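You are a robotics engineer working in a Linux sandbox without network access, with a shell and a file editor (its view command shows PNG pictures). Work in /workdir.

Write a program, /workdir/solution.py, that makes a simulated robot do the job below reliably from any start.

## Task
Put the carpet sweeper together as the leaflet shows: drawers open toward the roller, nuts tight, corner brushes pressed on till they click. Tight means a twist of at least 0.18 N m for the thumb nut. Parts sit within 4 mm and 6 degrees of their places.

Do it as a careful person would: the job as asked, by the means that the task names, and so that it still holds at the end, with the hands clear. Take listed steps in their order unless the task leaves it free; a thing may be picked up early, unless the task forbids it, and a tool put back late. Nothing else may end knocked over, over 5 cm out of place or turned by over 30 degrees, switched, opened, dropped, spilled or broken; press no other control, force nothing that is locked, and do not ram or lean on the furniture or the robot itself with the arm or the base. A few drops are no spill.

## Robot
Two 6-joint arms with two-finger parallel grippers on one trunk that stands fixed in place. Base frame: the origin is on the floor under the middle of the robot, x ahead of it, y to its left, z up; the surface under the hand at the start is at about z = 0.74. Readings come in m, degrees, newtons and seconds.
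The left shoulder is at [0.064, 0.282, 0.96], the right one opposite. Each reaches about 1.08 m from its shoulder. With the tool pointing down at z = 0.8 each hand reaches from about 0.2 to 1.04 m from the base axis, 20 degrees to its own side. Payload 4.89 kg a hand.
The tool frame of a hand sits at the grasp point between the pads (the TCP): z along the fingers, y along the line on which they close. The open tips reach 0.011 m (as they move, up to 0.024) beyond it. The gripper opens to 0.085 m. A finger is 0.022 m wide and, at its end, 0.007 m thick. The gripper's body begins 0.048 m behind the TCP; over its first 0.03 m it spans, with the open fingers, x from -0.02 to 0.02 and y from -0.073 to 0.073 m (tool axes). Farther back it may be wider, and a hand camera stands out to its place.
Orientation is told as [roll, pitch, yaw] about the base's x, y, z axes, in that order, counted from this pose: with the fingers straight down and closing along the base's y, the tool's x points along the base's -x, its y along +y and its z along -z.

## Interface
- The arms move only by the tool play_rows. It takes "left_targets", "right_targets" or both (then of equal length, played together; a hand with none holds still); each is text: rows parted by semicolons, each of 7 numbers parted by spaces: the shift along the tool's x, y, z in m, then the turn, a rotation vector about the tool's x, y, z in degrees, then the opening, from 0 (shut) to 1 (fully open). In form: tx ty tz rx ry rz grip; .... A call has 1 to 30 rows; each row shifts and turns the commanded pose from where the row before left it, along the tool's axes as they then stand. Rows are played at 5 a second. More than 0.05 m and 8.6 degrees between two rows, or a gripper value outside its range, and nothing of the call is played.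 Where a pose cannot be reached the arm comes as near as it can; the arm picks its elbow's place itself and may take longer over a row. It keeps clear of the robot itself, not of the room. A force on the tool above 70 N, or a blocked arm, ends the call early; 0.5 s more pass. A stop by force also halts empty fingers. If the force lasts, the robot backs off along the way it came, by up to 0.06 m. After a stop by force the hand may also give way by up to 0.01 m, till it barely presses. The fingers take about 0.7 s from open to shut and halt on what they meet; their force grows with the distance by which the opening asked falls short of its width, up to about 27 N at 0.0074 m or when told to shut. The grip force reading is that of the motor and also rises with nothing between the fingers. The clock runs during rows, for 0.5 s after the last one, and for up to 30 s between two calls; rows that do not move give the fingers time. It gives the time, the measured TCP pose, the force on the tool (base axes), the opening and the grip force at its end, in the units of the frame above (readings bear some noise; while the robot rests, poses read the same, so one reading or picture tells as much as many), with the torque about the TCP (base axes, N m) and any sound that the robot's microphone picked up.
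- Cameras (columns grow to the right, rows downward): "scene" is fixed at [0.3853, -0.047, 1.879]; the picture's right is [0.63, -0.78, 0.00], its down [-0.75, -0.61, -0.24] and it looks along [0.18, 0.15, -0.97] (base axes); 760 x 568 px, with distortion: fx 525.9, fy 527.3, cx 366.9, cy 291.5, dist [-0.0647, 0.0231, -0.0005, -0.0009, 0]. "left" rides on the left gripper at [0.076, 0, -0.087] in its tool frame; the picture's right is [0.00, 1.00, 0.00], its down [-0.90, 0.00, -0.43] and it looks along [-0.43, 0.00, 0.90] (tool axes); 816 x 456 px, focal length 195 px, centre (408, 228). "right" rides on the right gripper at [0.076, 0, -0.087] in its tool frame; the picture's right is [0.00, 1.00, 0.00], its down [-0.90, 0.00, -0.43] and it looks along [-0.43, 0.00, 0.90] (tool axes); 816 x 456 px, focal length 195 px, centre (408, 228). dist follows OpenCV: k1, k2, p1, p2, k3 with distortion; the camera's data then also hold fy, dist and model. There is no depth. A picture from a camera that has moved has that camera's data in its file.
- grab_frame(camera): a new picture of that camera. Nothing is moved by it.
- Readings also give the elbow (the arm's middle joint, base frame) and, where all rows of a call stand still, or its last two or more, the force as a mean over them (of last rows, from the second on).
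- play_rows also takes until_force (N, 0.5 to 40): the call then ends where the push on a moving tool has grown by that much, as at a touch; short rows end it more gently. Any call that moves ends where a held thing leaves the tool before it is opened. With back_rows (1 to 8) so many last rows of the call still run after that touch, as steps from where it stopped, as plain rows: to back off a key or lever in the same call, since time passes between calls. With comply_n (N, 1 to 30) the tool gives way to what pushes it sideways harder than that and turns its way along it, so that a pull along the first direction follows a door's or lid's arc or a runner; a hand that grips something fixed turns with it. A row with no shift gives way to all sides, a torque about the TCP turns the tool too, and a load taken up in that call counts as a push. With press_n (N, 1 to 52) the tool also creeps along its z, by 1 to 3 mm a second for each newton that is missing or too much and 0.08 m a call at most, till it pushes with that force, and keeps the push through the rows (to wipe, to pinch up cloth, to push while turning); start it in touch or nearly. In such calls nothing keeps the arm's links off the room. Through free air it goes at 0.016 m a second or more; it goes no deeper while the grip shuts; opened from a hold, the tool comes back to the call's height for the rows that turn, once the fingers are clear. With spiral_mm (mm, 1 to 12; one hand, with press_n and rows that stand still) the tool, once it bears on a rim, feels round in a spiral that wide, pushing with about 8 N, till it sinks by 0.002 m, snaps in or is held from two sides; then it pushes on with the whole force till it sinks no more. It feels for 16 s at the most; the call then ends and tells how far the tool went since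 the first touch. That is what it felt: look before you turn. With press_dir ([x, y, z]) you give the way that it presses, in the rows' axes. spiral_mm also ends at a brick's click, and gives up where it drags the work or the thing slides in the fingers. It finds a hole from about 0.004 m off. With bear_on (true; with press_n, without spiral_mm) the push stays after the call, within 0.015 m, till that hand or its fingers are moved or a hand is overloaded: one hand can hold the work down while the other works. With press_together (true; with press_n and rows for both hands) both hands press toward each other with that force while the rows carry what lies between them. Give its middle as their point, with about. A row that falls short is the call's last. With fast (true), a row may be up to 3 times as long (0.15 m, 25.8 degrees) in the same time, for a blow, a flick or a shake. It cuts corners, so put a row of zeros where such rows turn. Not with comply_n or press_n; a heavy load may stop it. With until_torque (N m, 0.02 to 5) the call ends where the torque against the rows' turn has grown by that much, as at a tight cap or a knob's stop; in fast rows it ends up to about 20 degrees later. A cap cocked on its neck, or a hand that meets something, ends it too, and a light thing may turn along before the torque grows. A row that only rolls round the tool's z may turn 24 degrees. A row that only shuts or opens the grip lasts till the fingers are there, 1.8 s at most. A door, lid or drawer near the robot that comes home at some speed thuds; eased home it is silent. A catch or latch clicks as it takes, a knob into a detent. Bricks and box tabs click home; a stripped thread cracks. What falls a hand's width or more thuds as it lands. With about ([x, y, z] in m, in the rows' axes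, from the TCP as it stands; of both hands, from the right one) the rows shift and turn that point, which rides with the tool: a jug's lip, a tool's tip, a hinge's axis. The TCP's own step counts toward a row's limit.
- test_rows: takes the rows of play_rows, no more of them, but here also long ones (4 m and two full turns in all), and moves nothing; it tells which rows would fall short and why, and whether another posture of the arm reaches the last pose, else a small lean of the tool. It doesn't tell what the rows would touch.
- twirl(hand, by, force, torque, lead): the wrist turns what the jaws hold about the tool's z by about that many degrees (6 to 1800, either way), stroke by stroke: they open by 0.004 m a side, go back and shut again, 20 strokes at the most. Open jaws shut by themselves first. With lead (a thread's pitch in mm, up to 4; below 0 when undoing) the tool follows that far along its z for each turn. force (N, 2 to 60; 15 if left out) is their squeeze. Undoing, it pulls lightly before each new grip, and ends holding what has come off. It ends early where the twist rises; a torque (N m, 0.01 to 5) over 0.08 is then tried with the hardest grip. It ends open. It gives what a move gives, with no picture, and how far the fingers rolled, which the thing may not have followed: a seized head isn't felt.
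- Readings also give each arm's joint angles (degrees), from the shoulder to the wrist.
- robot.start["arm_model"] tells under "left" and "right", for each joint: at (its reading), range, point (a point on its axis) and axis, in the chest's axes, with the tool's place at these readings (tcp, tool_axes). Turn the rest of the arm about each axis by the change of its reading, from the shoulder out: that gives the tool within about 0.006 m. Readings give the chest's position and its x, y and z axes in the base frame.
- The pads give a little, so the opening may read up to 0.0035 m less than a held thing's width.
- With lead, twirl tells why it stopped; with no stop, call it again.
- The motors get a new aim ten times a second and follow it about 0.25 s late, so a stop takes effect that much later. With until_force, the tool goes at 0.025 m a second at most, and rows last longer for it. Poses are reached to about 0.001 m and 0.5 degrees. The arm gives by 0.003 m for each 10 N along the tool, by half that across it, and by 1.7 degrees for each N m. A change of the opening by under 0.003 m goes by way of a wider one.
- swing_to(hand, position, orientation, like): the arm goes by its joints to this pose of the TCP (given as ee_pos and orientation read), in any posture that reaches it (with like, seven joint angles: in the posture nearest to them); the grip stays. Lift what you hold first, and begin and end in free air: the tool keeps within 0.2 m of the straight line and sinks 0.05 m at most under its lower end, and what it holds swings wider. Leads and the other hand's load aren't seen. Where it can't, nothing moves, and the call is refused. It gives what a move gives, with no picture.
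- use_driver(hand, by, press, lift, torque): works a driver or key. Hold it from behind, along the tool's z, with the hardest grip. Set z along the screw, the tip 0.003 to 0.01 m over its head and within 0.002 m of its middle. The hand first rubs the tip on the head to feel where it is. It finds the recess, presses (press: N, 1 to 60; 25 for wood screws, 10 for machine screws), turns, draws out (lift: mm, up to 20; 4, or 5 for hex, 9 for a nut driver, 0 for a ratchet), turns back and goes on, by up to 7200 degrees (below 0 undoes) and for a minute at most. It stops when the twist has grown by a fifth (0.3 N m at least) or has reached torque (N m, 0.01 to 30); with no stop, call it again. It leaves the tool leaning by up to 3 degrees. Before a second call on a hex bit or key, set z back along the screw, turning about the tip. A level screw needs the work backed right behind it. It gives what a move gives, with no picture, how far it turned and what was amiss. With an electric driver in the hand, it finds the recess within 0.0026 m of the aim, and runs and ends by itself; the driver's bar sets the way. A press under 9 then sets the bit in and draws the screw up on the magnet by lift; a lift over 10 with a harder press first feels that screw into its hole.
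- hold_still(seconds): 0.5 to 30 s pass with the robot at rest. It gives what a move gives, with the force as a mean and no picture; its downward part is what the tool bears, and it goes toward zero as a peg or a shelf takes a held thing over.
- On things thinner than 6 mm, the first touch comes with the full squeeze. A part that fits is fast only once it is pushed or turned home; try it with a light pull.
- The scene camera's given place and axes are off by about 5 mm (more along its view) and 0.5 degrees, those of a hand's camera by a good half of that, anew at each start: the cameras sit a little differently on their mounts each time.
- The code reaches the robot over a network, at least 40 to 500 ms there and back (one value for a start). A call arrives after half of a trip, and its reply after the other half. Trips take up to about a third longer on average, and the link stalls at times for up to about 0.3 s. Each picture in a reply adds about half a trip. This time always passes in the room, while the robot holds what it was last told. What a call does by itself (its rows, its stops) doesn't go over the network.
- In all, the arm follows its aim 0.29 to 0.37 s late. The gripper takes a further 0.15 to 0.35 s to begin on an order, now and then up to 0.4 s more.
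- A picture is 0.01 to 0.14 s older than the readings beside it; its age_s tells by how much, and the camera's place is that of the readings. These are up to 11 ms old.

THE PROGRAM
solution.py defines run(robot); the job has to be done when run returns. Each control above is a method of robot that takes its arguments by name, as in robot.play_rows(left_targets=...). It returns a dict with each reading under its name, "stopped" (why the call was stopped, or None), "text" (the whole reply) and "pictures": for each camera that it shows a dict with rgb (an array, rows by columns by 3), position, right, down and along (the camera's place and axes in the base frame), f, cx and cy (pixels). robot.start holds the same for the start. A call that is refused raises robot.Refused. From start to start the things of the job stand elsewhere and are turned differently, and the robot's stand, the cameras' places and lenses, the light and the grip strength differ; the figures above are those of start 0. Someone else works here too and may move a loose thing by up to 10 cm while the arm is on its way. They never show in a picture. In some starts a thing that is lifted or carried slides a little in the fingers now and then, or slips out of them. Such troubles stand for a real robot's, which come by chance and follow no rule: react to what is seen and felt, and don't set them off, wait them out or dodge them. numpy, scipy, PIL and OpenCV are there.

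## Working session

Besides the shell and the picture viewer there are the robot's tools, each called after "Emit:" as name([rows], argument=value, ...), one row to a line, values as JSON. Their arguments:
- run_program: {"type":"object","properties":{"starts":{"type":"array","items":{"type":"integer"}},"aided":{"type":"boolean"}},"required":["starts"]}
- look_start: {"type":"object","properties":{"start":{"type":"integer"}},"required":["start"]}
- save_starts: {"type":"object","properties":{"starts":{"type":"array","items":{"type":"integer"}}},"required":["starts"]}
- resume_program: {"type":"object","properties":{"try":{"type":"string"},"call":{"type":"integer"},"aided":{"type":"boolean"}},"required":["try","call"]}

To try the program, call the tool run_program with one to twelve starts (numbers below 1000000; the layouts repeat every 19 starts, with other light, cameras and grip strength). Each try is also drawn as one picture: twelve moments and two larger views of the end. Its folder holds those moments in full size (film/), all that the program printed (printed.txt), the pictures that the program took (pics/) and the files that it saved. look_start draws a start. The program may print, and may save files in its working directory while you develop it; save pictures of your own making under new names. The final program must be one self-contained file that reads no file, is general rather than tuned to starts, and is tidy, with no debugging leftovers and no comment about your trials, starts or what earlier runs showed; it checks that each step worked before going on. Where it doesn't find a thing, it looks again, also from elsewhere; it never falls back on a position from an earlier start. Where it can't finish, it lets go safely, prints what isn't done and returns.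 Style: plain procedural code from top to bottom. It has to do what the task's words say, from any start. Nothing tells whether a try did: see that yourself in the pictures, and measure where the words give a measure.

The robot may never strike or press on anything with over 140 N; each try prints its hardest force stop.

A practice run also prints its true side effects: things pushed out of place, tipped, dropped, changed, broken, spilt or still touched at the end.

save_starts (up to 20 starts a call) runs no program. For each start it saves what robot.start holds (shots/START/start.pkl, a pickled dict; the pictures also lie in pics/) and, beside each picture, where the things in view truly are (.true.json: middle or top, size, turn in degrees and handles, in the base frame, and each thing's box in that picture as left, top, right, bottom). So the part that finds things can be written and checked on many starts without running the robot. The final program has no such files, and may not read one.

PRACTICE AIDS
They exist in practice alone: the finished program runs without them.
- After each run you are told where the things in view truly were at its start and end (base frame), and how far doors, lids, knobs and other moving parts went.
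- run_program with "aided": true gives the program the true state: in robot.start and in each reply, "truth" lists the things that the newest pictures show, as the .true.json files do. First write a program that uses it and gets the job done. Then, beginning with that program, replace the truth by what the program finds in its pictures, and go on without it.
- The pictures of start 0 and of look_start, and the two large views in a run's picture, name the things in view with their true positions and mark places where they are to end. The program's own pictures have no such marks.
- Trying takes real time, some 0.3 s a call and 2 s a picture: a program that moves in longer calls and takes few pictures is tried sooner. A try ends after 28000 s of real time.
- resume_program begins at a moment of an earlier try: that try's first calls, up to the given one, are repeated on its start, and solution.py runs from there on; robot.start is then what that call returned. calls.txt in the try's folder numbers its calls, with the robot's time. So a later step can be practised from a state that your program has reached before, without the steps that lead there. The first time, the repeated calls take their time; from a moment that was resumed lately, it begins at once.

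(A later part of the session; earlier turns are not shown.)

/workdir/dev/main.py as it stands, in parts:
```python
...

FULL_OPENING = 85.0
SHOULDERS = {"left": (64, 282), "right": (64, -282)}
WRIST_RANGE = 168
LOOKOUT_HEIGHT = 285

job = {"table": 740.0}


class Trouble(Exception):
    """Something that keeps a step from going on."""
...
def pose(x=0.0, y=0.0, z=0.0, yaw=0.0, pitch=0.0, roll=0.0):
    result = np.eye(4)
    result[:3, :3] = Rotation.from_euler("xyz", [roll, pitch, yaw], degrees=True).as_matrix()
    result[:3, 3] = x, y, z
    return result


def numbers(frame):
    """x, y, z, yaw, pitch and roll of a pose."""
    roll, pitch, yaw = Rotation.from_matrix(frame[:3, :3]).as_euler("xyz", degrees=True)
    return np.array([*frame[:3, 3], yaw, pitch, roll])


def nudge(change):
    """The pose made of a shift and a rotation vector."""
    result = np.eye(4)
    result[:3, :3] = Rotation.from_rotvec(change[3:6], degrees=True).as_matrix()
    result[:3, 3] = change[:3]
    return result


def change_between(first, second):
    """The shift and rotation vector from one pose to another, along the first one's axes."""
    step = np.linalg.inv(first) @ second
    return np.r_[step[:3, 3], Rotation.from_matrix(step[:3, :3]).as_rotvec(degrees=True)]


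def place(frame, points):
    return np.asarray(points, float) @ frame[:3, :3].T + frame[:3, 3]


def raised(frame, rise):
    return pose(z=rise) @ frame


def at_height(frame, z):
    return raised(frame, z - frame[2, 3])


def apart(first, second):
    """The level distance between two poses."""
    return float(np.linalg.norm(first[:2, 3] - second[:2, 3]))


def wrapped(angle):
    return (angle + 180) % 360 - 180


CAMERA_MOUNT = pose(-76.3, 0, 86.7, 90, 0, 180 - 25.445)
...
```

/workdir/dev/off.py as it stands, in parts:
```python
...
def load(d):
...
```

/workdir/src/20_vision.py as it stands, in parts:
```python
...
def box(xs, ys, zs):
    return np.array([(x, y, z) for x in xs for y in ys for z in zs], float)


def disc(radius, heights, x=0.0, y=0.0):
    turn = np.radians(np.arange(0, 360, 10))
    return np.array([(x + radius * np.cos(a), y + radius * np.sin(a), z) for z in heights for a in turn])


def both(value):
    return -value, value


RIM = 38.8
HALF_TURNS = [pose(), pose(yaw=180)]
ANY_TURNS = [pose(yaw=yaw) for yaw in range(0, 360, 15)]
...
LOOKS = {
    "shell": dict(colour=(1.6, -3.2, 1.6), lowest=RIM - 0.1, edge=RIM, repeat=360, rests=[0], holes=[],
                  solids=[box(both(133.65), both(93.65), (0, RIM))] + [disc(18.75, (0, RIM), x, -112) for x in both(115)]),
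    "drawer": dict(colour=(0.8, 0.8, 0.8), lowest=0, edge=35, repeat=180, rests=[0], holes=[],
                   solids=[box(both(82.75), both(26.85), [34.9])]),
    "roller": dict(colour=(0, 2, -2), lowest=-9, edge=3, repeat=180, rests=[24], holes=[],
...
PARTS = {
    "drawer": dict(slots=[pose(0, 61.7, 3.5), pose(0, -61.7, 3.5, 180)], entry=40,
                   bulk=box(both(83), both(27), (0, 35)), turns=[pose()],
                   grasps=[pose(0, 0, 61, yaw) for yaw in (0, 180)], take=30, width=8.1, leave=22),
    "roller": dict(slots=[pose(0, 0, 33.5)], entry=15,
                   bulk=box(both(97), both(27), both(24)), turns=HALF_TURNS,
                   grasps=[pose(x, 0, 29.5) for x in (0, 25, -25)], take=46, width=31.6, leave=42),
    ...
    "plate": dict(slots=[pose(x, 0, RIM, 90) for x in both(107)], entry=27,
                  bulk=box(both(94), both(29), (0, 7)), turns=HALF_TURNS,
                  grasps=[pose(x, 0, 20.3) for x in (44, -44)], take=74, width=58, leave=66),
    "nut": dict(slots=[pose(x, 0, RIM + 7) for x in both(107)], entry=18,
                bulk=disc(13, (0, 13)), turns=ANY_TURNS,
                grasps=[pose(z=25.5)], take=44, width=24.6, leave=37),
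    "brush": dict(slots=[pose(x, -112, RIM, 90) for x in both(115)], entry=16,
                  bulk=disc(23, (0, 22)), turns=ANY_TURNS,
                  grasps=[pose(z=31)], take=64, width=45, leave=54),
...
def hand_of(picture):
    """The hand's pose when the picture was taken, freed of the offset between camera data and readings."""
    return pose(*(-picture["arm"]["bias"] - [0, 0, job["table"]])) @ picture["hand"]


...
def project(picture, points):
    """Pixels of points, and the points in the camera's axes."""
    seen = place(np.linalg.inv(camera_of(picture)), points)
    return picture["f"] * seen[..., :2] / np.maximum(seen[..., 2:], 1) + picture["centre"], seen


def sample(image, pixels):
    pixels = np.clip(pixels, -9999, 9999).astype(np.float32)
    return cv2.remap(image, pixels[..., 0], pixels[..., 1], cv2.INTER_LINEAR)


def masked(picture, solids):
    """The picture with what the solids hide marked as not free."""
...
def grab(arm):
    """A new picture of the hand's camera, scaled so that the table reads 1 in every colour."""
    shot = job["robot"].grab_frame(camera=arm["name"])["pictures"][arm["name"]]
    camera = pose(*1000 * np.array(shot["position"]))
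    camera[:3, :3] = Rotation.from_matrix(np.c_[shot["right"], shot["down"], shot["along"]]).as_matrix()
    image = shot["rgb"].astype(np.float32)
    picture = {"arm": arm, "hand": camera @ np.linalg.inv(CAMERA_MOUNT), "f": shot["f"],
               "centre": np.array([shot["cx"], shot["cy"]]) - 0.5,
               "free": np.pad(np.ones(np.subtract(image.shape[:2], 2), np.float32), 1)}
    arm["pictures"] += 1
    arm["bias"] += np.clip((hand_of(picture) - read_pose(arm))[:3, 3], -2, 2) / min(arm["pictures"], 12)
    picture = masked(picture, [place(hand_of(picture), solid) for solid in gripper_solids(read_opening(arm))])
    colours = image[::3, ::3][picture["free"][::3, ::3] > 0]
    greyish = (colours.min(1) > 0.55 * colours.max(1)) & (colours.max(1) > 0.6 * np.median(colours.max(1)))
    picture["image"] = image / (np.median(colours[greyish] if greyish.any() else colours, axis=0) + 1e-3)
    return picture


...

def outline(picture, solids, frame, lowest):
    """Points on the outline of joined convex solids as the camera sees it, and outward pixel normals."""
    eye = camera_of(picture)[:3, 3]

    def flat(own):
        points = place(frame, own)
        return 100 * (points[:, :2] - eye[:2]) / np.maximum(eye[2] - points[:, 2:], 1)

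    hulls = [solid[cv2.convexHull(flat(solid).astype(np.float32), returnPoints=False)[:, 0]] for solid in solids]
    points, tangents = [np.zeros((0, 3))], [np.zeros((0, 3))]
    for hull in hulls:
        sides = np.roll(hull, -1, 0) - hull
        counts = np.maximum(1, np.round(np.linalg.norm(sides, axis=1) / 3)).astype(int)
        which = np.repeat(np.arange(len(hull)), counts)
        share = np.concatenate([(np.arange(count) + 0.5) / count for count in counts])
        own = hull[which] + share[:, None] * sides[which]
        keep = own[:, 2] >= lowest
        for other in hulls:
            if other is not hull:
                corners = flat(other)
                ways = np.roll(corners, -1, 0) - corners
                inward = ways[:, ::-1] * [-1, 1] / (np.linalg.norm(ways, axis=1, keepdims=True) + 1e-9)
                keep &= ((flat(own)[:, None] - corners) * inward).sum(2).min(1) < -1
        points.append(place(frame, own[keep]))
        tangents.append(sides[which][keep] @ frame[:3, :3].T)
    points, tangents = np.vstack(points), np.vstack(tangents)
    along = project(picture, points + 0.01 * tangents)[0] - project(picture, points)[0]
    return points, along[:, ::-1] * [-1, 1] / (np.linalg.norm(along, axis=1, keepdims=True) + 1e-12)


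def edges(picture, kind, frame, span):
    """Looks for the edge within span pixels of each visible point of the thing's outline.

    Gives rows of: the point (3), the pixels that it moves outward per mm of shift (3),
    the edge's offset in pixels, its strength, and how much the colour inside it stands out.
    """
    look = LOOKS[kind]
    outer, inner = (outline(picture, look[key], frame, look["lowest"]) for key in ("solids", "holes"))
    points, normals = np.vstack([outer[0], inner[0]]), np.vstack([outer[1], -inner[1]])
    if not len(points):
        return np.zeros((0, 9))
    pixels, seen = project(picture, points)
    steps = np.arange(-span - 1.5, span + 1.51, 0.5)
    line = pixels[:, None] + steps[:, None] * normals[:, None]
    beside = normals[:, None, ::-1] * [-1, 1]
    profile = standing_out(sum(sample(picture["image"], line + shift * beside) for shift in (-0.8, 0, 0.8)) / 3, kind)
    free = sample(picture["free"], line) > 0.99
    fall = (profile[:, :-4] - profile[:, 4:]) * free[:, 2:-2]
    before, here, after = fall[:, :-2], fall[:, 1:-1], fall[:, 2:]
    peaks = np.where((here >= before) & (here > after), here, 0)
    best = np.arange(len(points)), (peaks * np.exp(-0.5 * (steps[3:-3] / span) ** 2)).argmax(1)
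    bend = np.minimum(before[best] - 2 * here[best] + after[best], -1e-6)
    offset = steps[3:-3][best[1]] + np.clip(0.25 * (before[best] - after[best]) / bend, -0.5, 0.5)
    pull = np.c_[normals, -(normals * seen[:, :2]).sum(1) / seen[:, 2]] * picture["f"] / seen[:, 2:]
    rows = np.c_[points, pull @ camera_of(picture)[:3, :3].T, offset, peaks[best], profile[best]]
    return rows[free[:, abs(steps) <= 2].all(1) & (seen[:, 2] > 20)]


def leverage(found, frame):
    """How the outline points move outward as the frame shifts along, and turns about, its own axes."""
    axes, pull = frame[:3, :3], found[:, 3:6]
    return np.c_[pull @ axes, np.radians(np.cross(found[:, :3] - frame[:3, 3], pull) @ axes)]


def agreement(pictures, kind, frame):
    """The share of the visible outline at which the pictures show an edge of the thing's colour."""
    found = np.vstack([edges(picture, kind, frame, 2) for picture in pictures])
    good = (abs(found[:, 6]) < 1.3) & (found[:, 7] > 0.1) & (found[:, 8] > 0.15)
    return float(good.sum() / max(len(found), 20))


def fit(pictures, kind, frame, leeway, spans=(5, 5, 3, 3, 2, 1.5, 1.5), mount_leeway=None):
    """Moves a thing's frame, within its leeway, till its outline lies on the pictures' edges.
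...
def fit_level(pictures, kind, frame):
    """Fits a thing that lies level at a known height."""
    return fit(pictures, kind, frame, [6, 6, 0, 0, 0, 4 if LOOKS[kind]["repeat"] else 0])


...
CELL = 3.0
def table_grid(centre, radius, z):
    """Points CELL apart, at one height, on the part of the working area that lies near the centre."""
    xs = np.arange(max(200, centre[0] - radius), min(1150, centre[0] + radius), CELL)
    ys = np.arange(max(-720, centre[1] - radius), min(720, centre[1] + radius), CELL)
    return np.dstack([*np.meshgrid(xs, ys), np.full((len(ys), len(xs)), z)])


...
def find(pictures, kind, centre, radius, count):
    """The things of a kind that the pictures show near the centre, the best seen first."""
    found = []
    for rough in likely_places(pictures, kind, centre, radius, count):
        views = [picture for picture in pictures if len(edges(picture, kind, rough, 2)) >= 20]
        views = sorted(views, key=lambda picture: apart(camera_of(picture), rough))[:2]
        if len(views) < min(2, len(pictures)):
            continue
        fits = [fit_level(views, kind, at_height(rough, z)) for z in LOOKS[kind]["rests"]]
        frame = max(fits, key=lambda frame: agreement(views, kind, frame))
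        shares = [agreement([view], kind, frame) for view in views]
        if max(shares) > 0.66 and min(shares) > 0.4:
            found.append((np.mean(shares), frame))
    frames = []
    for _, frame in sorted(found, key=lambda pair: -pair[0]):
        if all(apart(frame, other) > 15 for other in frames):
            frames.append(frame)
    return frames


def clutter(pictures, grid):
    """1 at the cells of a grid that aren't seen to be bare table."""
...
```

View /workdir/start0/pics/000_scene.png

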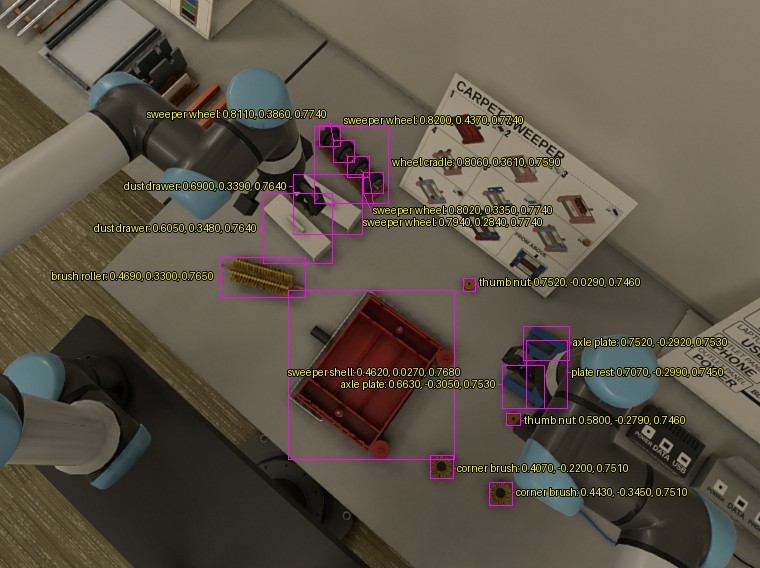

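```bash
cd /workdir && ls shots/1 shots/1/pics && python3 - <<'E'
import json,glob,numpy as np
for s in range(19):
    T={}
    for f in glob.glob(f'shots/{s}/pics/*.true.json'):
        d=json.load(open(f))
        if s==0 and not T: print(str(d)[:700])
        for t in (d if isinstance(d,list) else d.get('things',d.get('truth',[]))):
            c=t.get('centre') or t.get('top')
            L=T.setdefault(t['name'],[])
            if not any(np.linalg.norm(np.subtract(c,u[0]))<.01 for u in L): L.append((c,t.get('yaw')))
    print(s,' | '.join(n.split()[-1]+' '+' '.join('(%d,%d,%s)'%(c[0]*1000,c[1]*1000,'%d'%y if y is not None else '') for c,y in L) for n,L in sorted(T.items())))
E
```

```text
shots/1:
pics
start.pkl

shots/1/pics:
000_left.json
000_left.png
000_left.true.json
000_right.json
000_right.png
000_right.true.json
000_scene.json
000_scene.png
000_scene.true.json
{'time_s': 0.0, 'things': [{'name': 'sweeper shell', 'centre': [0.462, 0.027, 0.768], 'size': [0.295, 0.283, 0.057], 'yaw': 3.0, 'tilt': 0, 'foot_top_z': [0.74, 0.797], 'box': [288, 290, 454, 459]}, {'name': 'brush roller', 'centre': [0.469, 0.33, 0.765], 'size': [0.049, 0.054, 0.194], 'yaw': 24.0, 'tilt': 90, 'foot_top_z': [0.74, 0.789], 'box': [220, 257, 305, 297]}, {'name': 'sweeper wheel', 'centre': [0.82, 0.437, 0.774], 'size': [0.054, 0.054, 0.041], 'yaw': 170.0, 'tilt': 90, 'foot_top_z': [0.738, 0.809], 'box': [319, 125, 340, 146]}, {'name': 'sweeper wheel', 'centre': [0.811, 0.386, 0.774], 'size': [0.054, 0.054, 0.041], 'yaw': 170.0, 'tilt': 90, 'foot_top_z': [0.738, 0.809], 'box': [
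0 plate (663,-305,8) (752,-292,8) | roller (469,330,24) | brush (407,-220,135) (443,-345,31) | drawer (605,348,-95) (690,339,-85) | rest (707,-299,-82) | shell (462,27,3) | wheel (820,437,170) (811,386,170) (802,335,170) (794,284,170) | nut (580,-279,26) (752,-29,139) | cradle (806,361,-100)
1 plate (842,-202,-3) (932,-206,-3) | roller (674,371,1) | brush (779,-363,179) (554,-93,-79) | drawer (536,227,-72) (791,373,-112) | shell (811,79,-90) | wheel (946,424,165) (932,373,165) (919,323,165) (906,273,165) | nut (776,-271,22) (554,51,176)
2 plate (700,-295,0) (790,-295,0) | roller (500,252,-19) | brush (436,-163,106) (589,-320,0) | drawer (615,264,81) (703,267,-90) | rest (745,-295,-90) | shell (656,-20,-89) | wheel (793,371,177) (790,319,177) (788,267,177) (785,215,177) | nut (491,-340,-80) (627,-238,-161) | plug (567,-489,0)
3 plate (665,-289,-11) (753,-307,-11) | roller (492,276,2) | brush (485,-249,-49) (377,-314,38) | drawer (584,248,-97) (705,289,-92) | rest (709,-298,-101) | shell (648,-8,-89) | wheel (787,352,-178) (789,300,-178) (791,249,-178) (793,197,-178) | nut (578,-314,105) (417,-171,131) | plug (567,-489,0)
4 plate (614,-201,-4) (704,-207,-4) | roller (411,255,14) | brush (433,49,-131) (477,-241,-158) | drawer (554,386,-94) (657,362,-87) | rest (659,-204,-94) | shell (658,65,-91) | wheel (784,473,-176) (787,421,-176) (791,369,-176) (795,317,-176) | nut (495,-133,90) (439,-112,175) | cradle (788,395,-86)
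5 plate (783,-396,0) (873,-396,0) | plug (620,-617,0) | roller (533,140,24) | brush (658,-476,-36) (556,-154,40) | drawer (701,163,-64) (813,165,-90) | shell (751,-133,-90) | wheel (896,238,-180) (896,186,-180) (896,134,-180) (896,82,-180) | nut (548,-533,-165) (699,-345,-47) | cradle (895,160,-90)
6 plate (780,-327,1) (870,-326,1) | roller (692,235,11) | brush (546,-179,-80) (501,-257,38) | drawer (560,79,-101) (807,250,-90) | rest (825,-327,-89) | shell (775,-31,-91) | wheel (888,336,-179) (889,284,-179) (890,232,-179) (890,180,-179) | nut (646,-366,56) (542,-48,16) | plug (667,-489,0)
7 plate (808,-318,-10) (896,-334,-10) | roller (567,231,29) | brush (619,-107,-1) (648,-257,-162) | drawer (764,266,40) (832,438,-164) | rest (852,-326,-100) | shell (818,-14,-91) | wheel (946,338,-180) (946,286,-180) (946,234,-180) (946,182,-180) | nut (707,-260,98) (723,-349,62) | plug (717,-489,0)
8 plate (696,-259,3) (786,-254,3) | roller (488,318,7) | brush (352,-137,123) (466,-171,-10) | drawer (604,354,-72) (709,307,-85) | rest (741,-256,-87) | shell (636,29,-92) | wheel (796,388,-180) (796,336,-180) (796,284,-180) (796,232,-180) | nut (511,-252,4) (616,-230,4) | plug (567,-439,0)
9 plate (706,-281,-11) (795,-298,-11) | roller (494,323,23) | brush (505,-372,-82) (516,-246,94) | drawer (629,335,-76) (893,442,62) | rest (750,-289,-101) | shell (608,34,-91) | wheel (764,449,170) (755,397,170) (747,346,170) (738,295,170) | nut (605,-383,88) (578,-220,23) | cradle (750,372,-100)
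10 plate (850,-395,0) (940,-395,0) | roller (717,138,-7) | brush (711,-382,96) (601,-57,-129) | drawer (893,401,-169) (838,181,-95) | rest (895,-395,-90) | shell (819,-131,-88) | wheel (946,238,-180) (946,186,-180) (946,134,-180) (946,82,-180) | nut (778,-512,102) (623,-250,-149) | plug (717,-589,0)
11 plate (750,-345,0) (840,-345,0) | roller (595,223,-2) | brush (609,-339,77) (494,-357,151) | drawer (672,203,-90) (760,207,-93) | rest (795,-345,-90) | shell (704,-74,-86) | wheel (846,288,-180) (846,236,180) (846,184,180) (846,132,-180) | nut (515,-70,-106) (691,-503,-79) | plug (617,-539,0)
12 plate (711,-283,3) (801,-278,3) | roller (494,282,9) | brush (581,-175,164) (395,-227,-26) | drawer (622,347,-92) (737,307,-101) | bar (700,707,-90) | rest (756,-280,-87) | shell (711,29,-90) | wheel (853,439,-179) (853,387,-179) (854,335,-179) (854,283,-179) | nut (417,-48,-106) (593,-345,-147)
13 plate (653,-268,-7) (742,-280,-7) | roller (518,266,-12) | brush (484,-228,-173) (545,-365,1) | drawer (618,364,-98) (693,141,63) | rest (698,-274,-97) | leaflet (941,-73,-91) | shell (425,-32,0) | wheel (835,340,-168) (846,289,-168) (856,238,-168) (867,187,-168) | nut (429,-318,51) (786,-6,31)
14 plate (800,-345,0) (890,-345,0) | plug (620,-567,0) | roller (597,244,18) | brush (519,-467,16) (516,-31,-52) | drawer (715,202,-102) (805,205,-90) | shell (746,-60,-88) | wheel (888,292,180) (887,240,180) (887,188,180) (886,136,180) | nut (550,-150,61) (603,-294,38) | plug (667,-539,0)
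15 plate (711,-311,-7) (801,-322,-7) | roller (511,269,-34) | brush (547,-251,-157) (534,-361,24) | drawer (485,43,-102) (651,280,75) | shell (718,-21,-91) | wheel (818,357,179) (818,305,179) (817,253,179) (817,201,179) | nut (630,-253,152) (539,-132,-59) | cradle (817,279,-91) | plug (617,-489,0)
16 plate (750,-245,0) (840,-245,0) | roller (466,266,-23) | brush (516,-263,18) (638,-165,-163) | drawer (584,312,-87) (721,293,-64) | shell (718,30,-91) | wheel (839,400,-178) (841,348,-178) (842,296,-178) (844,244,-178) | nut (465,-170,-176) (532,-45,-105) | cradle (841,322,-88) | plug (617,-439,0)
17 plate (713,-348,4) (803,-341,4) | roller (552,161,3) | brush (537,-97,-17) (505,-279,-87) | drawer (721,245,-100) (807,242,-90) | rest (758,-344,-86) | shell (758,-21,-96) | wheel (896,338,-180) (896,286,180) (896,234,180) (896,182,-180) | nut (584,-304,-32) (624,-221,-73) | plug (667,-489,0)
18 plate (750,-295,0) (840,-295,0) | roller (560,249,-18) | brush (634,-355,-28) (519,-322,-99) | drawer (669,276,-91) (770,11,-126) | rest (795,-295,-90) | shell (518,-35,81) | wheel (773,401,179) (772,349,179) (771,297,179) (770,245,179) | nut (614,-253,21) (769,-148,-54) | plug (617,-489,0)
```

```bash
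cd /workdir && python3 - <<'E'
import json,glob,numpy as np
z=set()
for f in glob.glob('shots/*/pics/000_scene.true.json'):
    for t in json.load(open(f))['things']:
        if t['name']=='sweeper shell': z.add(tuple(t['foot_top_z']))
print(z)
E
python3 - <<'E'
import re
p='/workdir/src/10_base.py'; s=open(p).read()
s=s.replace('''FULL_OPENING = 85.0
SHOULDERS = {"left": (64, 282), "right": (64, -282)}
WRIST_RANGE = 168
LOOKOUT_HEIGHT = 285

job = {"table": 740.0}
''','''TABLE = np.array([0, 0, 740.0])
FULL_OPENING = 85.0
REACH = 806
WRIST_RANGE = 160
CLEAR_HEIGHT = 125
LOOKOUT_HEIGHT = 285

job = {}
''')
s=s.replace('''def wrapped(angle):''','''def lean_of(frame):
    return float(np.degrees(np.arccos(min(frame[2, 2], 1))))


def wrapped(angle):''')
s=s.replace('''def place(frame, points):''','''def within(outer, frame):
    """A pose told in another pose's frame."""
    return np.linalg.inv(outer) @ frame


def place(frame, points):''').replace('step = np.linalg.inv(first) @ second','step = within(first, second)')
open(p,'w').write(s)

p='/workdir/src/20_vision.py'; s=open(p).read()
s=s.replace('''pose(*(-picture["arm"]["bias"] - [0, 0, job["table"]]))''','''pose(*(-picture["arm"]["bias"] - TABLE))''')
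s=s.replace('''def outline(picture, solids, frame, lowest):
    """Points on the outline of joined convex solids as the camera sees it, and outward pixel normals."""''','''def outline(picture, solids, covers, frame, lowest):
    """Points on the uncovered outline of joined convex solids as the camera sees it, and outward pixel normals."""''')
s=s.replace('''    hulls = [solid[cv2.convexHull(flat(solid).astype(np.float32), returnPoints=False)[:, 0]] for solid in solids]
''','''    hulls = [solid[cv2.convexHull(np.float32(flat(solid)), returnPoints=False)[:, 0]] for solid in solids + covers]
''').replace('''    for hull in hulls:
        sides''','''    for hull in hulls[:len(solids)]:
        sides''')
s=s.replace('''    outer, inner = (outline(picture, look[key], frame, look["lowest"]) for key in ("solids", "holes"))
''','''    covers = [place(slot, PARTS[name]["bulk"]) for name, slot in job["fitted"] if kind == "shell"]
    outer, inner = (outline(picture, look[key], covers, frame, look["lowest"]) for key in ("solids", "holes"))
''')
s=s.replace('''        if all(apart(frame, other) > 15 for other in frames):''','''        if all(apart(frame, other) > 1.6 * np.vstack(LOOKS[kind]["solids"])[:, 1].max() + 10 for other in frames):''')
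s=s.replace('''                  bulk=disc(23, (0, 22)), turns=ANY_TURNS,''','''XX''') if False else s
open(p,'w').write(s)
E
cat > src/30_motion.py <<'E'


# ---------------------------------------------------------------- moving the hands

def read_pose(arm):
    reply, name = job["reply"], arm["name"]
    roll, pitch, yaw = reply[name + "_orientation"]
    return pose(*(1000 * np.array(reply[name + "_ee_pos"]) - TABLE), yaw, pitch, roll)


def read_opening(arm):
    return 1000 * job["reply"][arm["name"] + "_opening"]


def new_arm(name, side):
    arm = {"name": name, "side": side, "mount": CAMERA_MOUNT, "bias": np.zeros(3), "pictures": 0, "hold": None}
    arm["aim"] = read_pose(arm)
    arm["opening"] = min(FULL_OPENING, read_opening(arm))
    return arm


def tip_reach(opening):
    """How far the fingertips stand beyond the tool point."""
    return float(np.interp(opening, [0, 12, 25, 42, 59, 72, 85], [24, 24.2, 23.8, 22.3, 19.1, 15.6, 10.8]))


def from_shoulder(arm, point):
    """A point told from the shoulder, and the heading at which the arm's plane has to stand for it."""
    offset = point - [60, 420 * arm["side"], 960] + TABLE
    aside = np.arcsin(min(134 / np.hypot(*offset[:2]), 1))
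    return offset, np.degrees(np.arctan2(offset[1], offset[0]) + arm["side"] * aside)


def stretch(arm, frame):
    """How far upper arm and forearm have to reach for this pose of the hand."""
    wrist, heading = from_shoulder(arm, place(frame, [0, 0, 242]))
    outward = pose(yaw=heading)[:3, 0]
    lean = np.arctan2(frame[:3, 2] @ outward, frame[2, 2])
    return np.hypot(wrist @ outward - 100 * np.cos(lean), wrist[2] + 100 * np.sin(lean))


def wrist_turn(arm, frame):
    """How far the wrist stands from the middle of its range at this pose of the hand."""
    return wrapped(numbers(frame)[3] - from_shoulder(arm, place(frame, [0, 0, 242]))[1])


def rows_along(arm, goals, stride, sweep=7.5):
    """Rows that lead the hand through the goals, turning the way that the wrist's range allows."""
    rows, here = [], arm["aim"]
    for goal in goals:
        first, last = numbers(here), numbers(goal)
        swing = wrist_turn(arm, goal) - wrist_turn(arm, here)
        last[3] = first[3] + swing + wrapped(last[3] - first[3] - swing)
        span = last - first
        count = int(max(np.linalg.norm(span[:3]) / stride, np.linalg.norm(span[3:]) / sweep)) + 1
        for index in range(1, count + 1):
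            there = pose(*(first + span * index / count))
            rows.append(change_between(here, there) * [-0.001, 0.001, -0.001, -1, 1, -1])
            here = there
    return rows


def targets(arm, rows):
    grip = arm["opening"] / FULL_OPENING
    text = "; ".join(" ".join(f"{value:.6f}" for value in [*row, grip]) for row in rows)
    return {arm["name"] + "_targets": text}


def play(arm, rows, **options):
    job["reply"] = job["robot"].play_rows(**targets(arm, rows), **options)
    return job["reply"]


def move(arm, *goals, stride=40, **options):
    """Moves the hand through the goals. Returns why it was stopped on the way, or None."""
    rows = rows_along(arm, goals, stride) + [np.zeros(6)]
    for first in range(0, len(rows), 30):
        stopped = play(arm, rows[first:first + 30], **options)["stopped"]
        if stopped:
            arm["aim"] = read_pose(arm)
            return stopped
    miss = change_between(goals[-1], read_pose(arm))
    astray = np.linalg.norm(miss[:3]) > 4 or np.linalg.norm(miss[3:]) > 2.5
    arm["aim"] = goals[-1] @ nudge(miss * (1 if astray else 0.25))
    return None


def feel_to(arm, goal, stride=5, force=4):
    """Moves slowly to the goal, or till the hand meets something. Returns how far above the goal it ended."""
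    move(arm, goal, stride=stride, until_force=force)
    return read_pose(arm)[2, 3] - goal[2, 3]


def travel(arm, goal, height=CLEAR_HEIGHT):
    """Goes to the goal by way of the given height. Sideways it goes on the robot's side of both ends."""
    here = arm["aim"]
    start, end = at_height(here, max(height, here[2, 3])), at_height(goal, max(height, goal[2, 3]))
    way = [start] if start[2, 3] > here[2, 3] + 1 else []
    ahead = end[0, 3] - start[0, 3]
    if abs(ahead) > 30 and abs(end[1, 3] - start[1, 3]) > 130 and min(start[2, 3], end[2, 3]) < LOOKOUT_HEIGHT - 5:
        way.append(pose(x=-ahead) @ end if ahead > 0 else pose(x=ahead) @ start)
    way += [end, goal] if end[2, 3] > goal[2, 3] + 1 else [goal]
    if "short" in job["robot"].test_rows(**targets(arm, rows_along(arm, way, 100, 25)))["text"]:
        raise Trouble(f"the {arm['name']} hand can't reach {np.round(goal[:3, 3])}")
    stopped = move(arm, *way)
    if stopped:
        raise Trouble(f"the {arm['name']} hand was stopped: {stopped}")


def set_opening(arm, opening):
    """Opens or shuts the fingers and returns the opening that they came to."""
    arm["opening"] = opening
    play(arm, [np.zeros(6)] * 2)
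    return read_opening(arm)


def park(arm):
    home = pose(430, 480 * arm["side"], LOOKOUT_HEIGHT + 15)
    if apart(arm["aim"], home) > 10:
        travel(arm, home)


def make_room_for(arm):
    for other in job["arms"]:
        if other is not arm:
            park(other)
E
cat > src/40_look.py <<'E'


# ---------------------------------------------------------------- looking for things

def look_at(arm, frame, distance, turn=0, tilt=0):
    """A picture of a place, from as nearly above it as the arm's reach allows."""
    point = frame[:3, 3]
    heading = from_shoulder(arm, point)[1]
    hand = pose(yaw=turn, pitch=tilt) @ pose(-0.12 * distance, 0, distance) @ pose(*-CAMERA_MOUNT[:3, 3])
    views = [pose(*point, heading, -lean) @ hand for lean in range(0, 45, 4)]
    make_room_for(arm)
    travel(arm, next((view for view in views if stretch(arm, view) < REACH), views[-1]))
    return grab(arm)


def nearest_arm(frame):
    return min(job["arms"], key=lambda arm: stretch(arm, pose(*frame[:3, 3])))


def survey():
    """Takes pictures of the whole working area, each time from slightly other places."""
    shift = np.array([(0, 0), (-45, 55), (30, -50), (-60, -40)][job["surveys"] % 4])
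    job["surveys"] += 1
    job["overview"] = []
    for arm in job["arms"]:
        make_room_for(arm)
        arm["opening"] = FULL_OPENING
        for spot, pitch in ((480, 330), 0), ((780, 360), -10), ((760, 120), -10), ((520, 110), 0):
            x, y = spot + shift
            travel(arm, pose(x, y * arm["side"], LOOKOUT_HEIGHT, 0, pitch))
            job["overview"].append(grab(arm))


def search_shell():
    for _ in range(3):
        survey()
        found = find(job["overview"], "shell", np.array([650, 0]), 450, 4)
        if found:
            job["shell"] = found[0]
            return
    raise Trouble("the shell is nowhere to be seen")


def calibrate(arm):
    """Finds how the camera sits on the hand, from views of the shell. Returns whether they all agree."""
    rim = raised(job["shell"], RIM)
    views = (-95, 18, 200), (-80, -12, 200), (0, 0, 165), (0, -15, 220), (80, -12, 200), (95, 18, 200)
    pictures = [look_at(arm, rim, distance, turn, tilt) for turn, tilt, distance in views]
    arm["mount"] = CAMERA_MOUNT
    job["shell"] = fit(pictures, "shell", job["shell"], [8, 8, 0, 0, 0, 3], (10, 10, 6, 6, 4, 3, 2, 2, 1.5, 1.5),
                       mount_leeway=[3, 3, 3, 0.6, 0.6, 0.6])
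    note("calibrated", arm["name"], numbers(job["shell"])[:4], change_between(CAMERA_MOUNT, arm["mount"]), np.array([agreement([p], "shell", job["shell"]) for p in pictures]))  #D
    return min(agreement([picture], "shell", job["shell"]) for picture in pictures) > 0.7


def track_shell(picture):
    """Brings the shell's pose up to date from a picture that looks into it."""
    shell = fit_level([picture], "shell", job["shell"])
    trace("shell", change_between(job["shell"], shell)[[0, 1, 5]], agreement([picture], "shell", shell))  #D
    if agreement([picture], "shell", shell) < 0.65:
        found = find([picture], "shell", job["shell"][:3, 3], 130, 4)
        if not found:
            job["shell_lost"] = True
            raise Trouble("the shell isn't where it was")
        shell = found[0]
    job["shell"] = shell


def is_loose(part):
    """Whether a part lies in the working area and outside the shell."""
    x, y = within(job["shell"], part)[:2, 3]
    return (abs(x) > 140 or not -125 < y < (170 if abs(x) < 40 else 100)) and apart(job["shell"], part) < 750


def leads_for(kind):
    """Where the overview shows loose parts of a kind."""
    found = find(job["overview"], kind, np.array([650, 0]), 680, 8 + 3 * len(PARTS[kind]["slots"]))
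    trace("leads", kind, *[numbers(part)[:4].round() for part in found])  #D
    return [part for part in found if is_loose(part)]


def locate(kind):
    """Finds a part that is still to be fitted and returns its pose as seen from close by."""
    for attempt in range(4):
        while job["leads"]:
            lead = job["leads"].pop(0)
            picture = look_at(nearest_arm(lead), lead, 240)
            found = [part for part in find([picture], kind, lead[:3, 3], 130, 7) if is_loose(part) or apart(part, lead) < 6]
            found.sort(key=lambda part: apart(part, lead))
            trace("close look", kind, numbers(lead)[:4], *[numbers(part)[:4] for part in found])  #D
            if found:
                job["leads"] = found + [other for other in job["leads"] if all(apart(other, part) > 20 for part in found)]
                return found[0]
        if attempt < 3:
            survey()
            job["leads"] = leads_for(kind)
    raise Trouble(f"no further {kind} is to be seen")


def facing_right_way(drawer):
    """The drawer's pose, turned so that its open side is at -y. The closed side shows a bright wall."""
    arm = nearest_arm(drawer)
    toward = np.sign((from_shoulder(arm, drawer[:3, 3])[0] @ drawer[:3, 1]))
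    near = drawer if toward > 0 else drawer @ pose(yaw=180)
    for aside in 95, 130:
        picture = look_at(arm, near @ pose(y=-aside), 235)
        near = confirm(picture, "drawer", near)
        wall, table = (np.median(sample(picture["image"], project(picture, place(near, strip))[0][None]).mean(2))
                       for strip in (box(range(-60, 61, 4), [-26.85], zs) for zs in (range(8, 23, 2), (-8, -6, -4))))
        note("drawer side", wall / table)  #D
        if abs(wall / table - 1.2) > 0.15:
            break
    return near if wall / table < 1.2 else near @ pose(yaw=180)


def confirm(picture, kind, part):
    """The part's pose, refined, if the picture shows it about where it was."""
    seen = fit_level([picture], kind, part)
    trace("confirm", kind, change_between(part, seen)[[0, 1, 5]], agreement([picture], kind, seen))  #D
    if agreement([picture], kind, seen) < 0.6:
        raise Trouble(f"the {kind} isn't where it was")
    return seen
E
cat > src/50_task.py <<'E'


# ---------------------------------------------------------------- choosing a hand and a grip

def effort(arm, frame):
    """How awkward a pose of the hand is; infinite if it or the way down to it is out of reach."""
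    far = max(stretch(arm, frame), stretch(arm, at_height(frame, 150)))
    turn = abs(wrist_turn(arm, frame))
    if far > REACH or turn > WRIST_RANGE:
        return np.inf
    return (turn / 90) ** 2 + lean_of(frame) / 6 + (far / REACH) ** 8


def crowding(kind, part):
    """A function that tells how much lies under the open fingers at a pose of the hand over a round part."""
    if LOOKS[kind]["repeat"]:
        return lambda hand: 0
    grid = table_grid(part[:3, 3], 90, 10)
    marked = grid[clutter([job["last_picture"]], grid) > 0]
    gap = PARTS[kind]["take"] / 2

    def under(hand):
        x, y, _ = abs(place(np.linalg.inv(hand), marked)).T
        return np.sum((x < 16) & (y > gap) & (y < gap + 26)) / 15
    return under


def best_turn(arm, turns, frame, grasp, extra=lambda hand: 0):
    """The least effort with which the hand can hold a part at this pose, and the part's turn for it."""
    costs = [effort(arm, frame @ turn @ grasp) + extra(frame @ turn @ grasp) for turn in turns]
    return min(costs), turns[int(np.argmin(costs))]


def best_way(kind, part, target, arms, extra=lambda hand: 0):
    """The easiest way to take a part to a target, or None: the arm, the grasp and the part's turns at both ends."""
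    rules, ways = PARTS[kind], []
    for arm in arms:
        for rank, grasp in enumerate(rules["grasps"]):
            taking, first = best_turn(arm, rules["turns"], part, grasp, extra)
            leaving, last = best_turn(arm, rules.get("slot_turns", rules["turns"]), target, grasp)
            ways.append(dict(cost=taking + leaving + rank * rules.get("bias", 0), arm=arm, grasp=grasp, first=first, last=last))
    way = min(ways, key=lambda way: way["cost"])
    return way if np.isfinite(way["cost"]) else None


def stopovers(kind, part):
    """Places at which one hand can leave a part for the other, as poses and slots (None on the table)."""
    if kind == "wheel":
        return [(job["shell"] @ slot, slot) for slot in open_slots(kind)]
    grid = table_grid(np.array([480, 0]), 300, 0)
    room = CELL * cv2.distanceTransform(1 - clutter(job["overview"], grid), cv2.DIST_L2, 5)
    middle = grid[np.unravel_index(room.argmax(), room.shape)]
    picture = look_at(nearest_arm(part), pose(*middle), 330)
    room = CELL * cv2.distanceTransform(1 - clutter([picture], grid), cv2.DIST_L2, 5)
    needed = np.linalg.norm(PARTS[kind]["bulk"][:, :2], axis=1).max() + 30
    spots = grid[::8, ::8][room[::8, ::8] > min(needed, room.max() - 10)]
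    spots = sorted(spots, key=lambda spot: np.linalg.norm(spot - job["shell"][:3, 3]))[:12]
    return [(pose(*spot[:2], LOOKS[kind]["rests"][-1], yaw), None) for spot in spots for yaw in (0, 90, -90)]


def plan(kind, part, slot):
    """How to take a part to its slot or, if no hand reaches both, to a stopover on the way there."""
    target, under = job["shell"] @ slot, crowding(kind, part)
    way = best_way(kind, part, target, job["arms"], under)
    if way:
        return {**way, "target": target, "slot": slot}
    relays = []
    for stop, stop_slot in stopovers(kind, part):
        legs = best_way(kind, part, stop, job["arms"], under), best_way(kind, stop, target, job["arms"])
        if all(legs):
            relays.append({**legs[0], "cost": legs[0]["cost"] + legs[1]["cost"], "target": stop, "slot": stop_slot})
    if not relays:
        raise Trouble(f"no hand can take the {kind} to its place")
    return min(relays, key=lambda way: way["cost"])


# ---------------------------------------------------------------- taking and carrying

def fit_in_hand(picture, hold):
    """The held part's pose in the hand, where it can only have slid along the pads."""
    hand = hand_of(picture)
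    seen = fit([picture], hold["kind"], hand @ hold["seen"], [5, 0.3, 4, 0, 10, 0], (12, 8, 5, 3, 2, 1.5, 1.5))
    return within(hand, seen)


def take(arm, kind, part, grasp):
    """Grips a part, looking again on the way down, and notes how it sits in the hand."""
    rules = PARTS[kind]
    make_room_for(arm)
    arm["opening"] = rules["take"]
    travel(arm, at_height(part @ grasp, CLEAR_HEIGHT))
    for rise in 28, 0:
        part = confirm(grab(arm), kind, part)
        if feel_to(arm, raised(part @ grasp, rise)) > 2.5:
            raise Trouble(f"the fingers met something on the way to the {kind}")
    width = set_opening(arm, 0)
    trace("width", width)  #D
    if abs(width - rules["width"]) > 2.5:
        raise Trouble(f"the fingers didn't get hold of the {kind}")
    picture = grab(arm)
    part = confirm(picture, kind, part)
    hold = {"kind": kind, "origin": part, "grasp": grasp, "part": within(hand_of(picture), part)}
    hold["seen"] = hold["part"]
    hold["seen"] = fit_in_hand(picture, hold)
    trace("held", change_between(np.linalg.inv(grasp), hold["part"]), change_between(hold["part"], hold["seen"]))  #D
    arm["hold"] = hold


def still_held(arm):
    hold = arm["hold"]
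    return bool(hold) and read_opening(arm) > PARTS[hold["kind"]]["width"] - 4


def watch_hold(arm):
    """Takes a picture, notes any sliding of the held part, and returns the picture with that part masked."""
    hold = arm["hold"]
    kind = hold["kind"]
    if not still_held(arm):
        raise Trouble(f"the {kind} slipped out of the fingers")
    picture = grab(arm)
    hand, seen = hand_of(picture), fit_in_hand(picture, hold)
    shifts = leverage(edges(picture, kind, hand @ seen, 2), hand @ seen) @ change_between(hold["seen"], seen)
    trace("in hand", kind, change_between(hold["seen"], seen), np.sqrt(np.mean(shifts ** 2)), agreement([picture], kind, hand @ seen), read_opening(arm))  #D
    if np.sum(shifts ** 2) > 0.7 ** 2 * len(shifts):
        note("slid", kind, change_between(hold["seen"], seen), agreement([picture], kind, hand @ seen))  #D
        hold["part"], hold["seen"] = seen @ within(hold["seen"], hold["part"]), seen
    return masked(picture, [place(hand @ hold["part"], PARTS[kind]["bulk"])])


def hand_for(arm, target):
    """The hand's pose that puts the held part at the target."""
    return target @ np.linalg.inv(arm["hold"]["part"])


def aloft(arm, target):
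    """The hand's pose that holds the part over the target, high enough to pass over all other things."""
    bottom = place(target, PARTS[arm["hold"]["kind"]]["bulk"])[:, 2].min()
    return raised(hand_for(arm, target), min(80 - bottom, 150 - hand_for(arm, target)[2, 3]))


def carry(arm, goal):
    travel(arm, goal, goal[2, 3])


def let_go(arm):
    """Opens the fingers a little and draws them straight up."""
    rules = PARTS[arm["hold"]["kind"]]
    set_opening(arm, rules["leave"])
    arm["hold"] = None
    move(arm, raised(arm["aim"], 30), at_height(arm["aim"], max(CLEAR_HEIGHT, arm["aim"][2, 3] + 30)), stride=15)


def set_down(arm, target):
    """Sets the held part down at a place outside the shell."""
    carry(arm, aloft(arm, target))
    watch_hold(arm)
    feel_to(arm, raised(hand_for(arm, target), 12))
    gap = feel_to(arm, raised(hand_for(arm, target), -4), stride=2)
    trace("set down", gap - 4)  #D
    let_go(arm)
    job["leads"].insert(0, target)


# ---------------------------------------------------------------- fitting the parts

def open_slots(kind):
    return [slot for slot in PARTS[kind]["slots"] if not any(slot is taken for _, taken in job["fitted"])]


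def look_into_shell(arm, seat):
    """Carries the held part to where the camera looks into the shell, and brings the shell's pose up to date."""
    over = aloft(arm, job["shell"] @ seat)
    way = job["shell"][:2, 3] - (over @ CAMERA_MOUNT)[:2, 3]
    views = [pose(*share * way, 15) @ over for share in (0.8, 0.6, 0.4, 0.2)]
    view = next((view for view in views if stretch(arm, view) < REACH and abs(wrist_turn(arm, view)) < WRIST_RANGE + 5), over)
    travel(arm, view, over[2, 3])
    track_shell(watch_hold(arm))


def lower_into(arm, seat):
    """Lowers the held part into its seat; where it meets something on the way, lifts it and tries close by."""
    kind = arm["hold"]["kind"]
    rules = PARTS[kind]
    look_into_shell(arm, seat)
    carry(arm, aloft(arm, job["shell"] @ seat))
    watch_hold(arm)
    for x, y in [(0, 0)] * 3 + [(0.9, 0), (-0.9, 0), (0, 0.9), (0, -0.9)]:
        target = job["shell"] @ seat @ pose(x, y)
        feel_to(arm, raised(hand_for(arm, target), rules["entry"]))
        picture = watch_hold(arm)
        trace("entry", agreement([picture], "shell", job["shell"]), change_between(job["shell"], fit_level([picture], "shell", job["shell"]))[[0, 1, 5]])  #D
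        move(arm, raised(hand_for(arm, target), rules["entry"] - 2))
        gap = feel_to(arm, raised(hand_for(arm, target), -5), stride=1.5) - 5
        note("lowered", kind, gap, change_between(target, read_pose(arm) @ arm["hold"]["part"]), "heard" in job["reply"]["text"])  #D
        if kind == "nut":
            play(arm, [np.zeros(6)] * 2, press_n=6, spiral_mm=2)
            arm["aim"] = read_pose(arm)
            gap = (arm["aim"] @ arm["hold"]["part"] - target)[2, 3]
            note("spiral", gap, change_between(target, read_pose(arm) @ arm["hold"]["part"]))  #D
        if still_held(arm) and gap < rules.get("gap", 2):
            return
        move(arm, raised(arm["aim"], max(rules["entry"] - gap, 3)), stride=10)
    raise Trouble(f"the {kind} doesn't go into its place")


def tighten(arm):
    """Runs the nut down its stud till the twist reaches its goal twice running."""
    start, turned, stops = arm["aim"], 0, 0
    upright = pose(*start[:3, 3], numbers(start)[3])
    for _ in range(9):
        job["reply"] = reply = job["robot"].twirl(hand=arm["name"], by=720, lead=1.0, torque=0.25)
        arm["aim"], arm["opening"] = read_pose(arm), read_opening(arm)
        note("twirl", reply["stopped"], reply.get("fingers rolled"), change_between(start, arm["aim"]))  #D
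        stops = stops + 1 if "torque asked" in (reply["stopped"] or "") else 0
        move(arm, at_height(upright, arm["aim"][2, 3]))
        if stops == 2:
            return
    raise Trouble("the nut doesn't get tight")


def is_seated(arm, kind, slot):
    """Looks whether a part lies in its slot."""
    rim = raised(job["shell"] @ pose(*slot[:2, 3] * 0.6), RIM)
    picture = look_at(arm, rim, 185)
    job["fitted"].append((kind, slot))
    track_shell(picture)
    job["fitted"].pop()
    target = job["shell"] @ slot
    seen = fit([picture], kind, target, [3, 3, 0.5, 0, 0, 2 if LOOKS[kind]["repeat"] else 0])
    note("seated", kind, change_between(target, seen), agreement([picture], kind, seen))  #D
    return True


def recover():
    """Puts back what a hand still holds and draws both hands clear of the work."""
    for arm in job["arms"]:
        if still_held(arm):
            set_down(arm, arm["hold"]["origin"])
        elif arm["hold"]:
            job["leads"].insert(0, pose(*arm["aim"][:2, 3], LOOKS[arm["hold"]["kind"]]["rests"][-1]))
            arm["hold"] = None
        if arm["aim"][2, 3] < CLEAR_HEIGHT - 5:
            set_opening(arm, min(FULL_OPENING, max(arm["opening"], read_opening(arm) + 10)))
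            move(arm, at_height(arm["aim"], CLEAR_HEIGHT), stride=15)


def fit_one(kind):
    """Brings one part of a kind one step on: into a slot, or to a stopover."""
    part = locate(kind)
    if kind == "drawer":
        part = facing_right_way(part)
    slot = max(open_slots(kind), key=lambda slot: apart(job["shell"] @ slot, part))
    way = plan(kind, part, slot)
    arm = way["arm"]
    note("plan", kind, numbers(part)[:4], arm["name"], numbers(part @ way["first"] @ way["grasp"])[3:5], numbers(way["target"] @ way["last"] @ way["grasp"])[:5], "direct" if way["slot"] is slot else "relay")  #D
    take(arm, kind, part @ way["first"], way["grasp"])
    job["leads"].pop(0)
    feel_to(arm, raised(arm["aim"], 15), force=15)
    carry(arm, aloft(arm, arm["hold"]["origin"]))
    watch_hold(arm)
    if way["slot"] is None:
        set_down(arm, way["target"] @ way["last"])
        return
    lower_into(arm, way["slot"] @ way["last"])
    if kind == "nut":
        tighten(arm)
    let_go(arm)
    if way["slot"] is not slot:
        job["leads"].insert(0, job["shell"] @ way["slot"])
    elif is_seated(arm, kind, slot):
        job["fitted"].append((kind, slot))


def assemble():
    search_shell()
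    for arm in job["arms"][::-1]:
        for attempt in range(3):
            if calibrate(arm):
                break
            search_shell()
    for kind in PARTS:
        job["leads"] = leads_for(kind)
        troubles = 0
        while open_slots(kind):
            try:
                fit_one(kind)
            except Trouble as trouble:
                print(f"Trying again: {trouble}.")
                troubles += 1
                if troubles > 4:
                    raise
                recover()


def run(robot):
    job.update(robot=robot, reply=robot.start, fitted=[], leads=[], surveys=0)
    job["arms"] = [new_arm("left", 1), new_arm("right", -1)]
    try:
        assemble()
    except Trouble as trouble:
        print(f"Stopped: {trouble}.")
        recover()
    for arm in job["arms"]:
        park(arm)
    missing = [f"{len(open_slots(kind))} x {kind}" for kind in PARTS if open_slots(kind)]
    print("Not fitted: " + ", ".join(missing) if missing else "The sweeper is put together.")
E
python3 - <<'E'
p='/workdir/src/20_vision.py'; s=open(p).read()
s=s.replace('''    picture["image"] = image / (np.median(colours[greyish] if greyish.any() else colours, axis=0) + 1e-3)
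''','''    picture["image"] = image / (np.median(colours[greyish] if greyish.any() else colours, axis=0) + 1e-3)
    job["last_picture"] = picture
''')
s=s.replace('''                bulk=disc(13, (0, 13)), turns=ANY_TURNS,''','''                bulk=disc(13, (0, 13)), turns=ANY_TURNS, gap=7.5,''')
s=s.replace('''                  bulk=disc(23, (0, 22)), turns=ANY_TURNS,''','''                  bulk=disc(23, (0, 22)), turns=ANY_TURNS, slot_turns=HALF_TURNS,''')
s=s.replace('''                  bulk=box(both(94), both(29), (0, 7)), turns=HALF_TURNS,''','''                  bulk=box(both(94), both(29), (0, 7)), turns=HALF_TURNS, bias=1,''')
s=s.replace('''                   bulk=box(both(97), both(27), both(24)), turns=HALF_TURNS,''','''                   bulk=box(both(97), both(27), both(24)), turns=HALF_TURNS, bias=1,''')
open(p,'w').write(s)
E
cat > dev/shim.py <<'E'


# ======== development shim (not part of the final program)
import pickle as _pickle, traceback as _tb
np.set_printoptions(precision=1, suppress=True, linewidth=200)
_run = run; _lines = []; _tags = []
def _fmt(a): return " ".join(f"{x:.2f}" if isinstance(x, (float, np.floating)) else " ".join(str(x).split()) for x in a)
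def trace(*a): _lines.append(f"[{len(job['robot'].log) - 1} p{job['robot'].pics}] " + _fmt(a))
def note(*a): trace(*a)
_print = print
def print(*a): trace("PRINT", *a); _print(*a)
class _Rec:
    def __init__(s, r):
        s._r = r; s.start = r.start; s.Refused = r.Refused; s.log = [('start', {}, s._strip(r.start))]; s.pics = 0
    def _strip(s, d):
        d = dict(d)
        if 'pictures' in d: d['pictures'] = {k: {a: b for a, b in v.items() if a != 'rgb'} for k, v in d['pictures'].items()}
        return d
    def __getattr__(s, n):
        def f(**kw):
            r = getattr(s._r, n)(**kw); s.log.append((n, kw, s._strip(r)))
            if n == 'grab_frame':
                s.pics += 1
                _tags.append((len(s.log) - 1, {'shell': job.get('shell'), 'fitted': list(job['fitted']), 'arms': {a['name']: {k: (dict(v) if isinstance(v, dict) else np.copy(v) if isinstance(v, np.ndarray) else v) for k, v in a.items()} for a in job['arms']}}))
            elif r.get('stopped') and 'as was asked' not in r['stopped']: trace('STOP', n, r['stopped'])
            if 'heard' in r.get('text', ''): trace('HEARD', [l for l in r['text'].split('\n') if 'heard' in l])
            return r
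        return f
def run(robot):
    rec = _Rec(robot)
    try: _run(rec)
    except Exception: print(_tb.format_exc())
    finally:
        _pickle.dump((rec.log, _tags), open('log.pkl', 'wb')); open('trace.txt', 'w').write('\n'.join(_lines) + '\n')
E
cat > dev/build.py <<'E'
import sys,glob
mode=sys.argv[1] if len(sys.argv)>1 else 'dev'
src=''.join(open(f).read() for f in sorted(glob.glob('src/*.py')))
clean=''.join(l for l in src.splitlines(True) if not l.rstrip().endswith('#D'))
open('solution.py','w').write(clean if mode=='final' else src+''.join(open(f).read() for f in sys.argv[2:]+['dev/shim.py']))
open('dev/main.py','w').write(clean)
E
python3 dev/build.py dev && cd dev && python3 - <<'E'
import main as M, numpy as np, pickle
log,_=pickle.load(open('/workdir/runs/011_start1/log.pkl','rb'))
M.job['reply']=log[0][2]
A={'left':M.new_arm('left',1),'right':M.new_arm('right',-1)}
for n,kw,r in log[::5]:
    if 'left_ee_pos' in r:
        M.job['reply']=r
        h='left' if 'left_targets' in kw else 'right'
        P=M.read_pose(A[h]); j=r[h+'_joint angles']
        print(h,np.round(M.numbers(P)),'stretch %.0f'%M.stretch(A[h],P),'true %.0f'%np.sqrt(425**2+392**2+2*425*392*np.cos(np.radians(j[3]))),'turn %.0f'%M.wrist_turn(A[h],P),j[-1])
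E
```

```text
{(0.74, 0.797)}
right [ 546. -127.  332.    0.    0.    0.] stretch 574 true 574 turn -17 17.4
right [760.   3. 284.   0.   0.   0.] stretch 770 true 770 turn -22 21.7
right [ 840. -203.  132.   87.   -0.    0.] stretch 716 true 716 turn 81 -81.1
right [550. -94. 130.   0.   0.  -0.] stretch 498 true 497 turn -21 20.6
left [501. 270. 287.   0.   0.   0.] stretch 465 true 464 turn 2 2.1
left [795.  41. 167. -95. -10.   0.] stretch 724 true 724 turn -80 -80.3
left [810. 156. 109.  85.  10.   0.] stretch 687 true 687 turn 91 91.2
left [726. 441. 153.  68.   0.  -0.] stretch 580 true 580 turn 55 54.6
```

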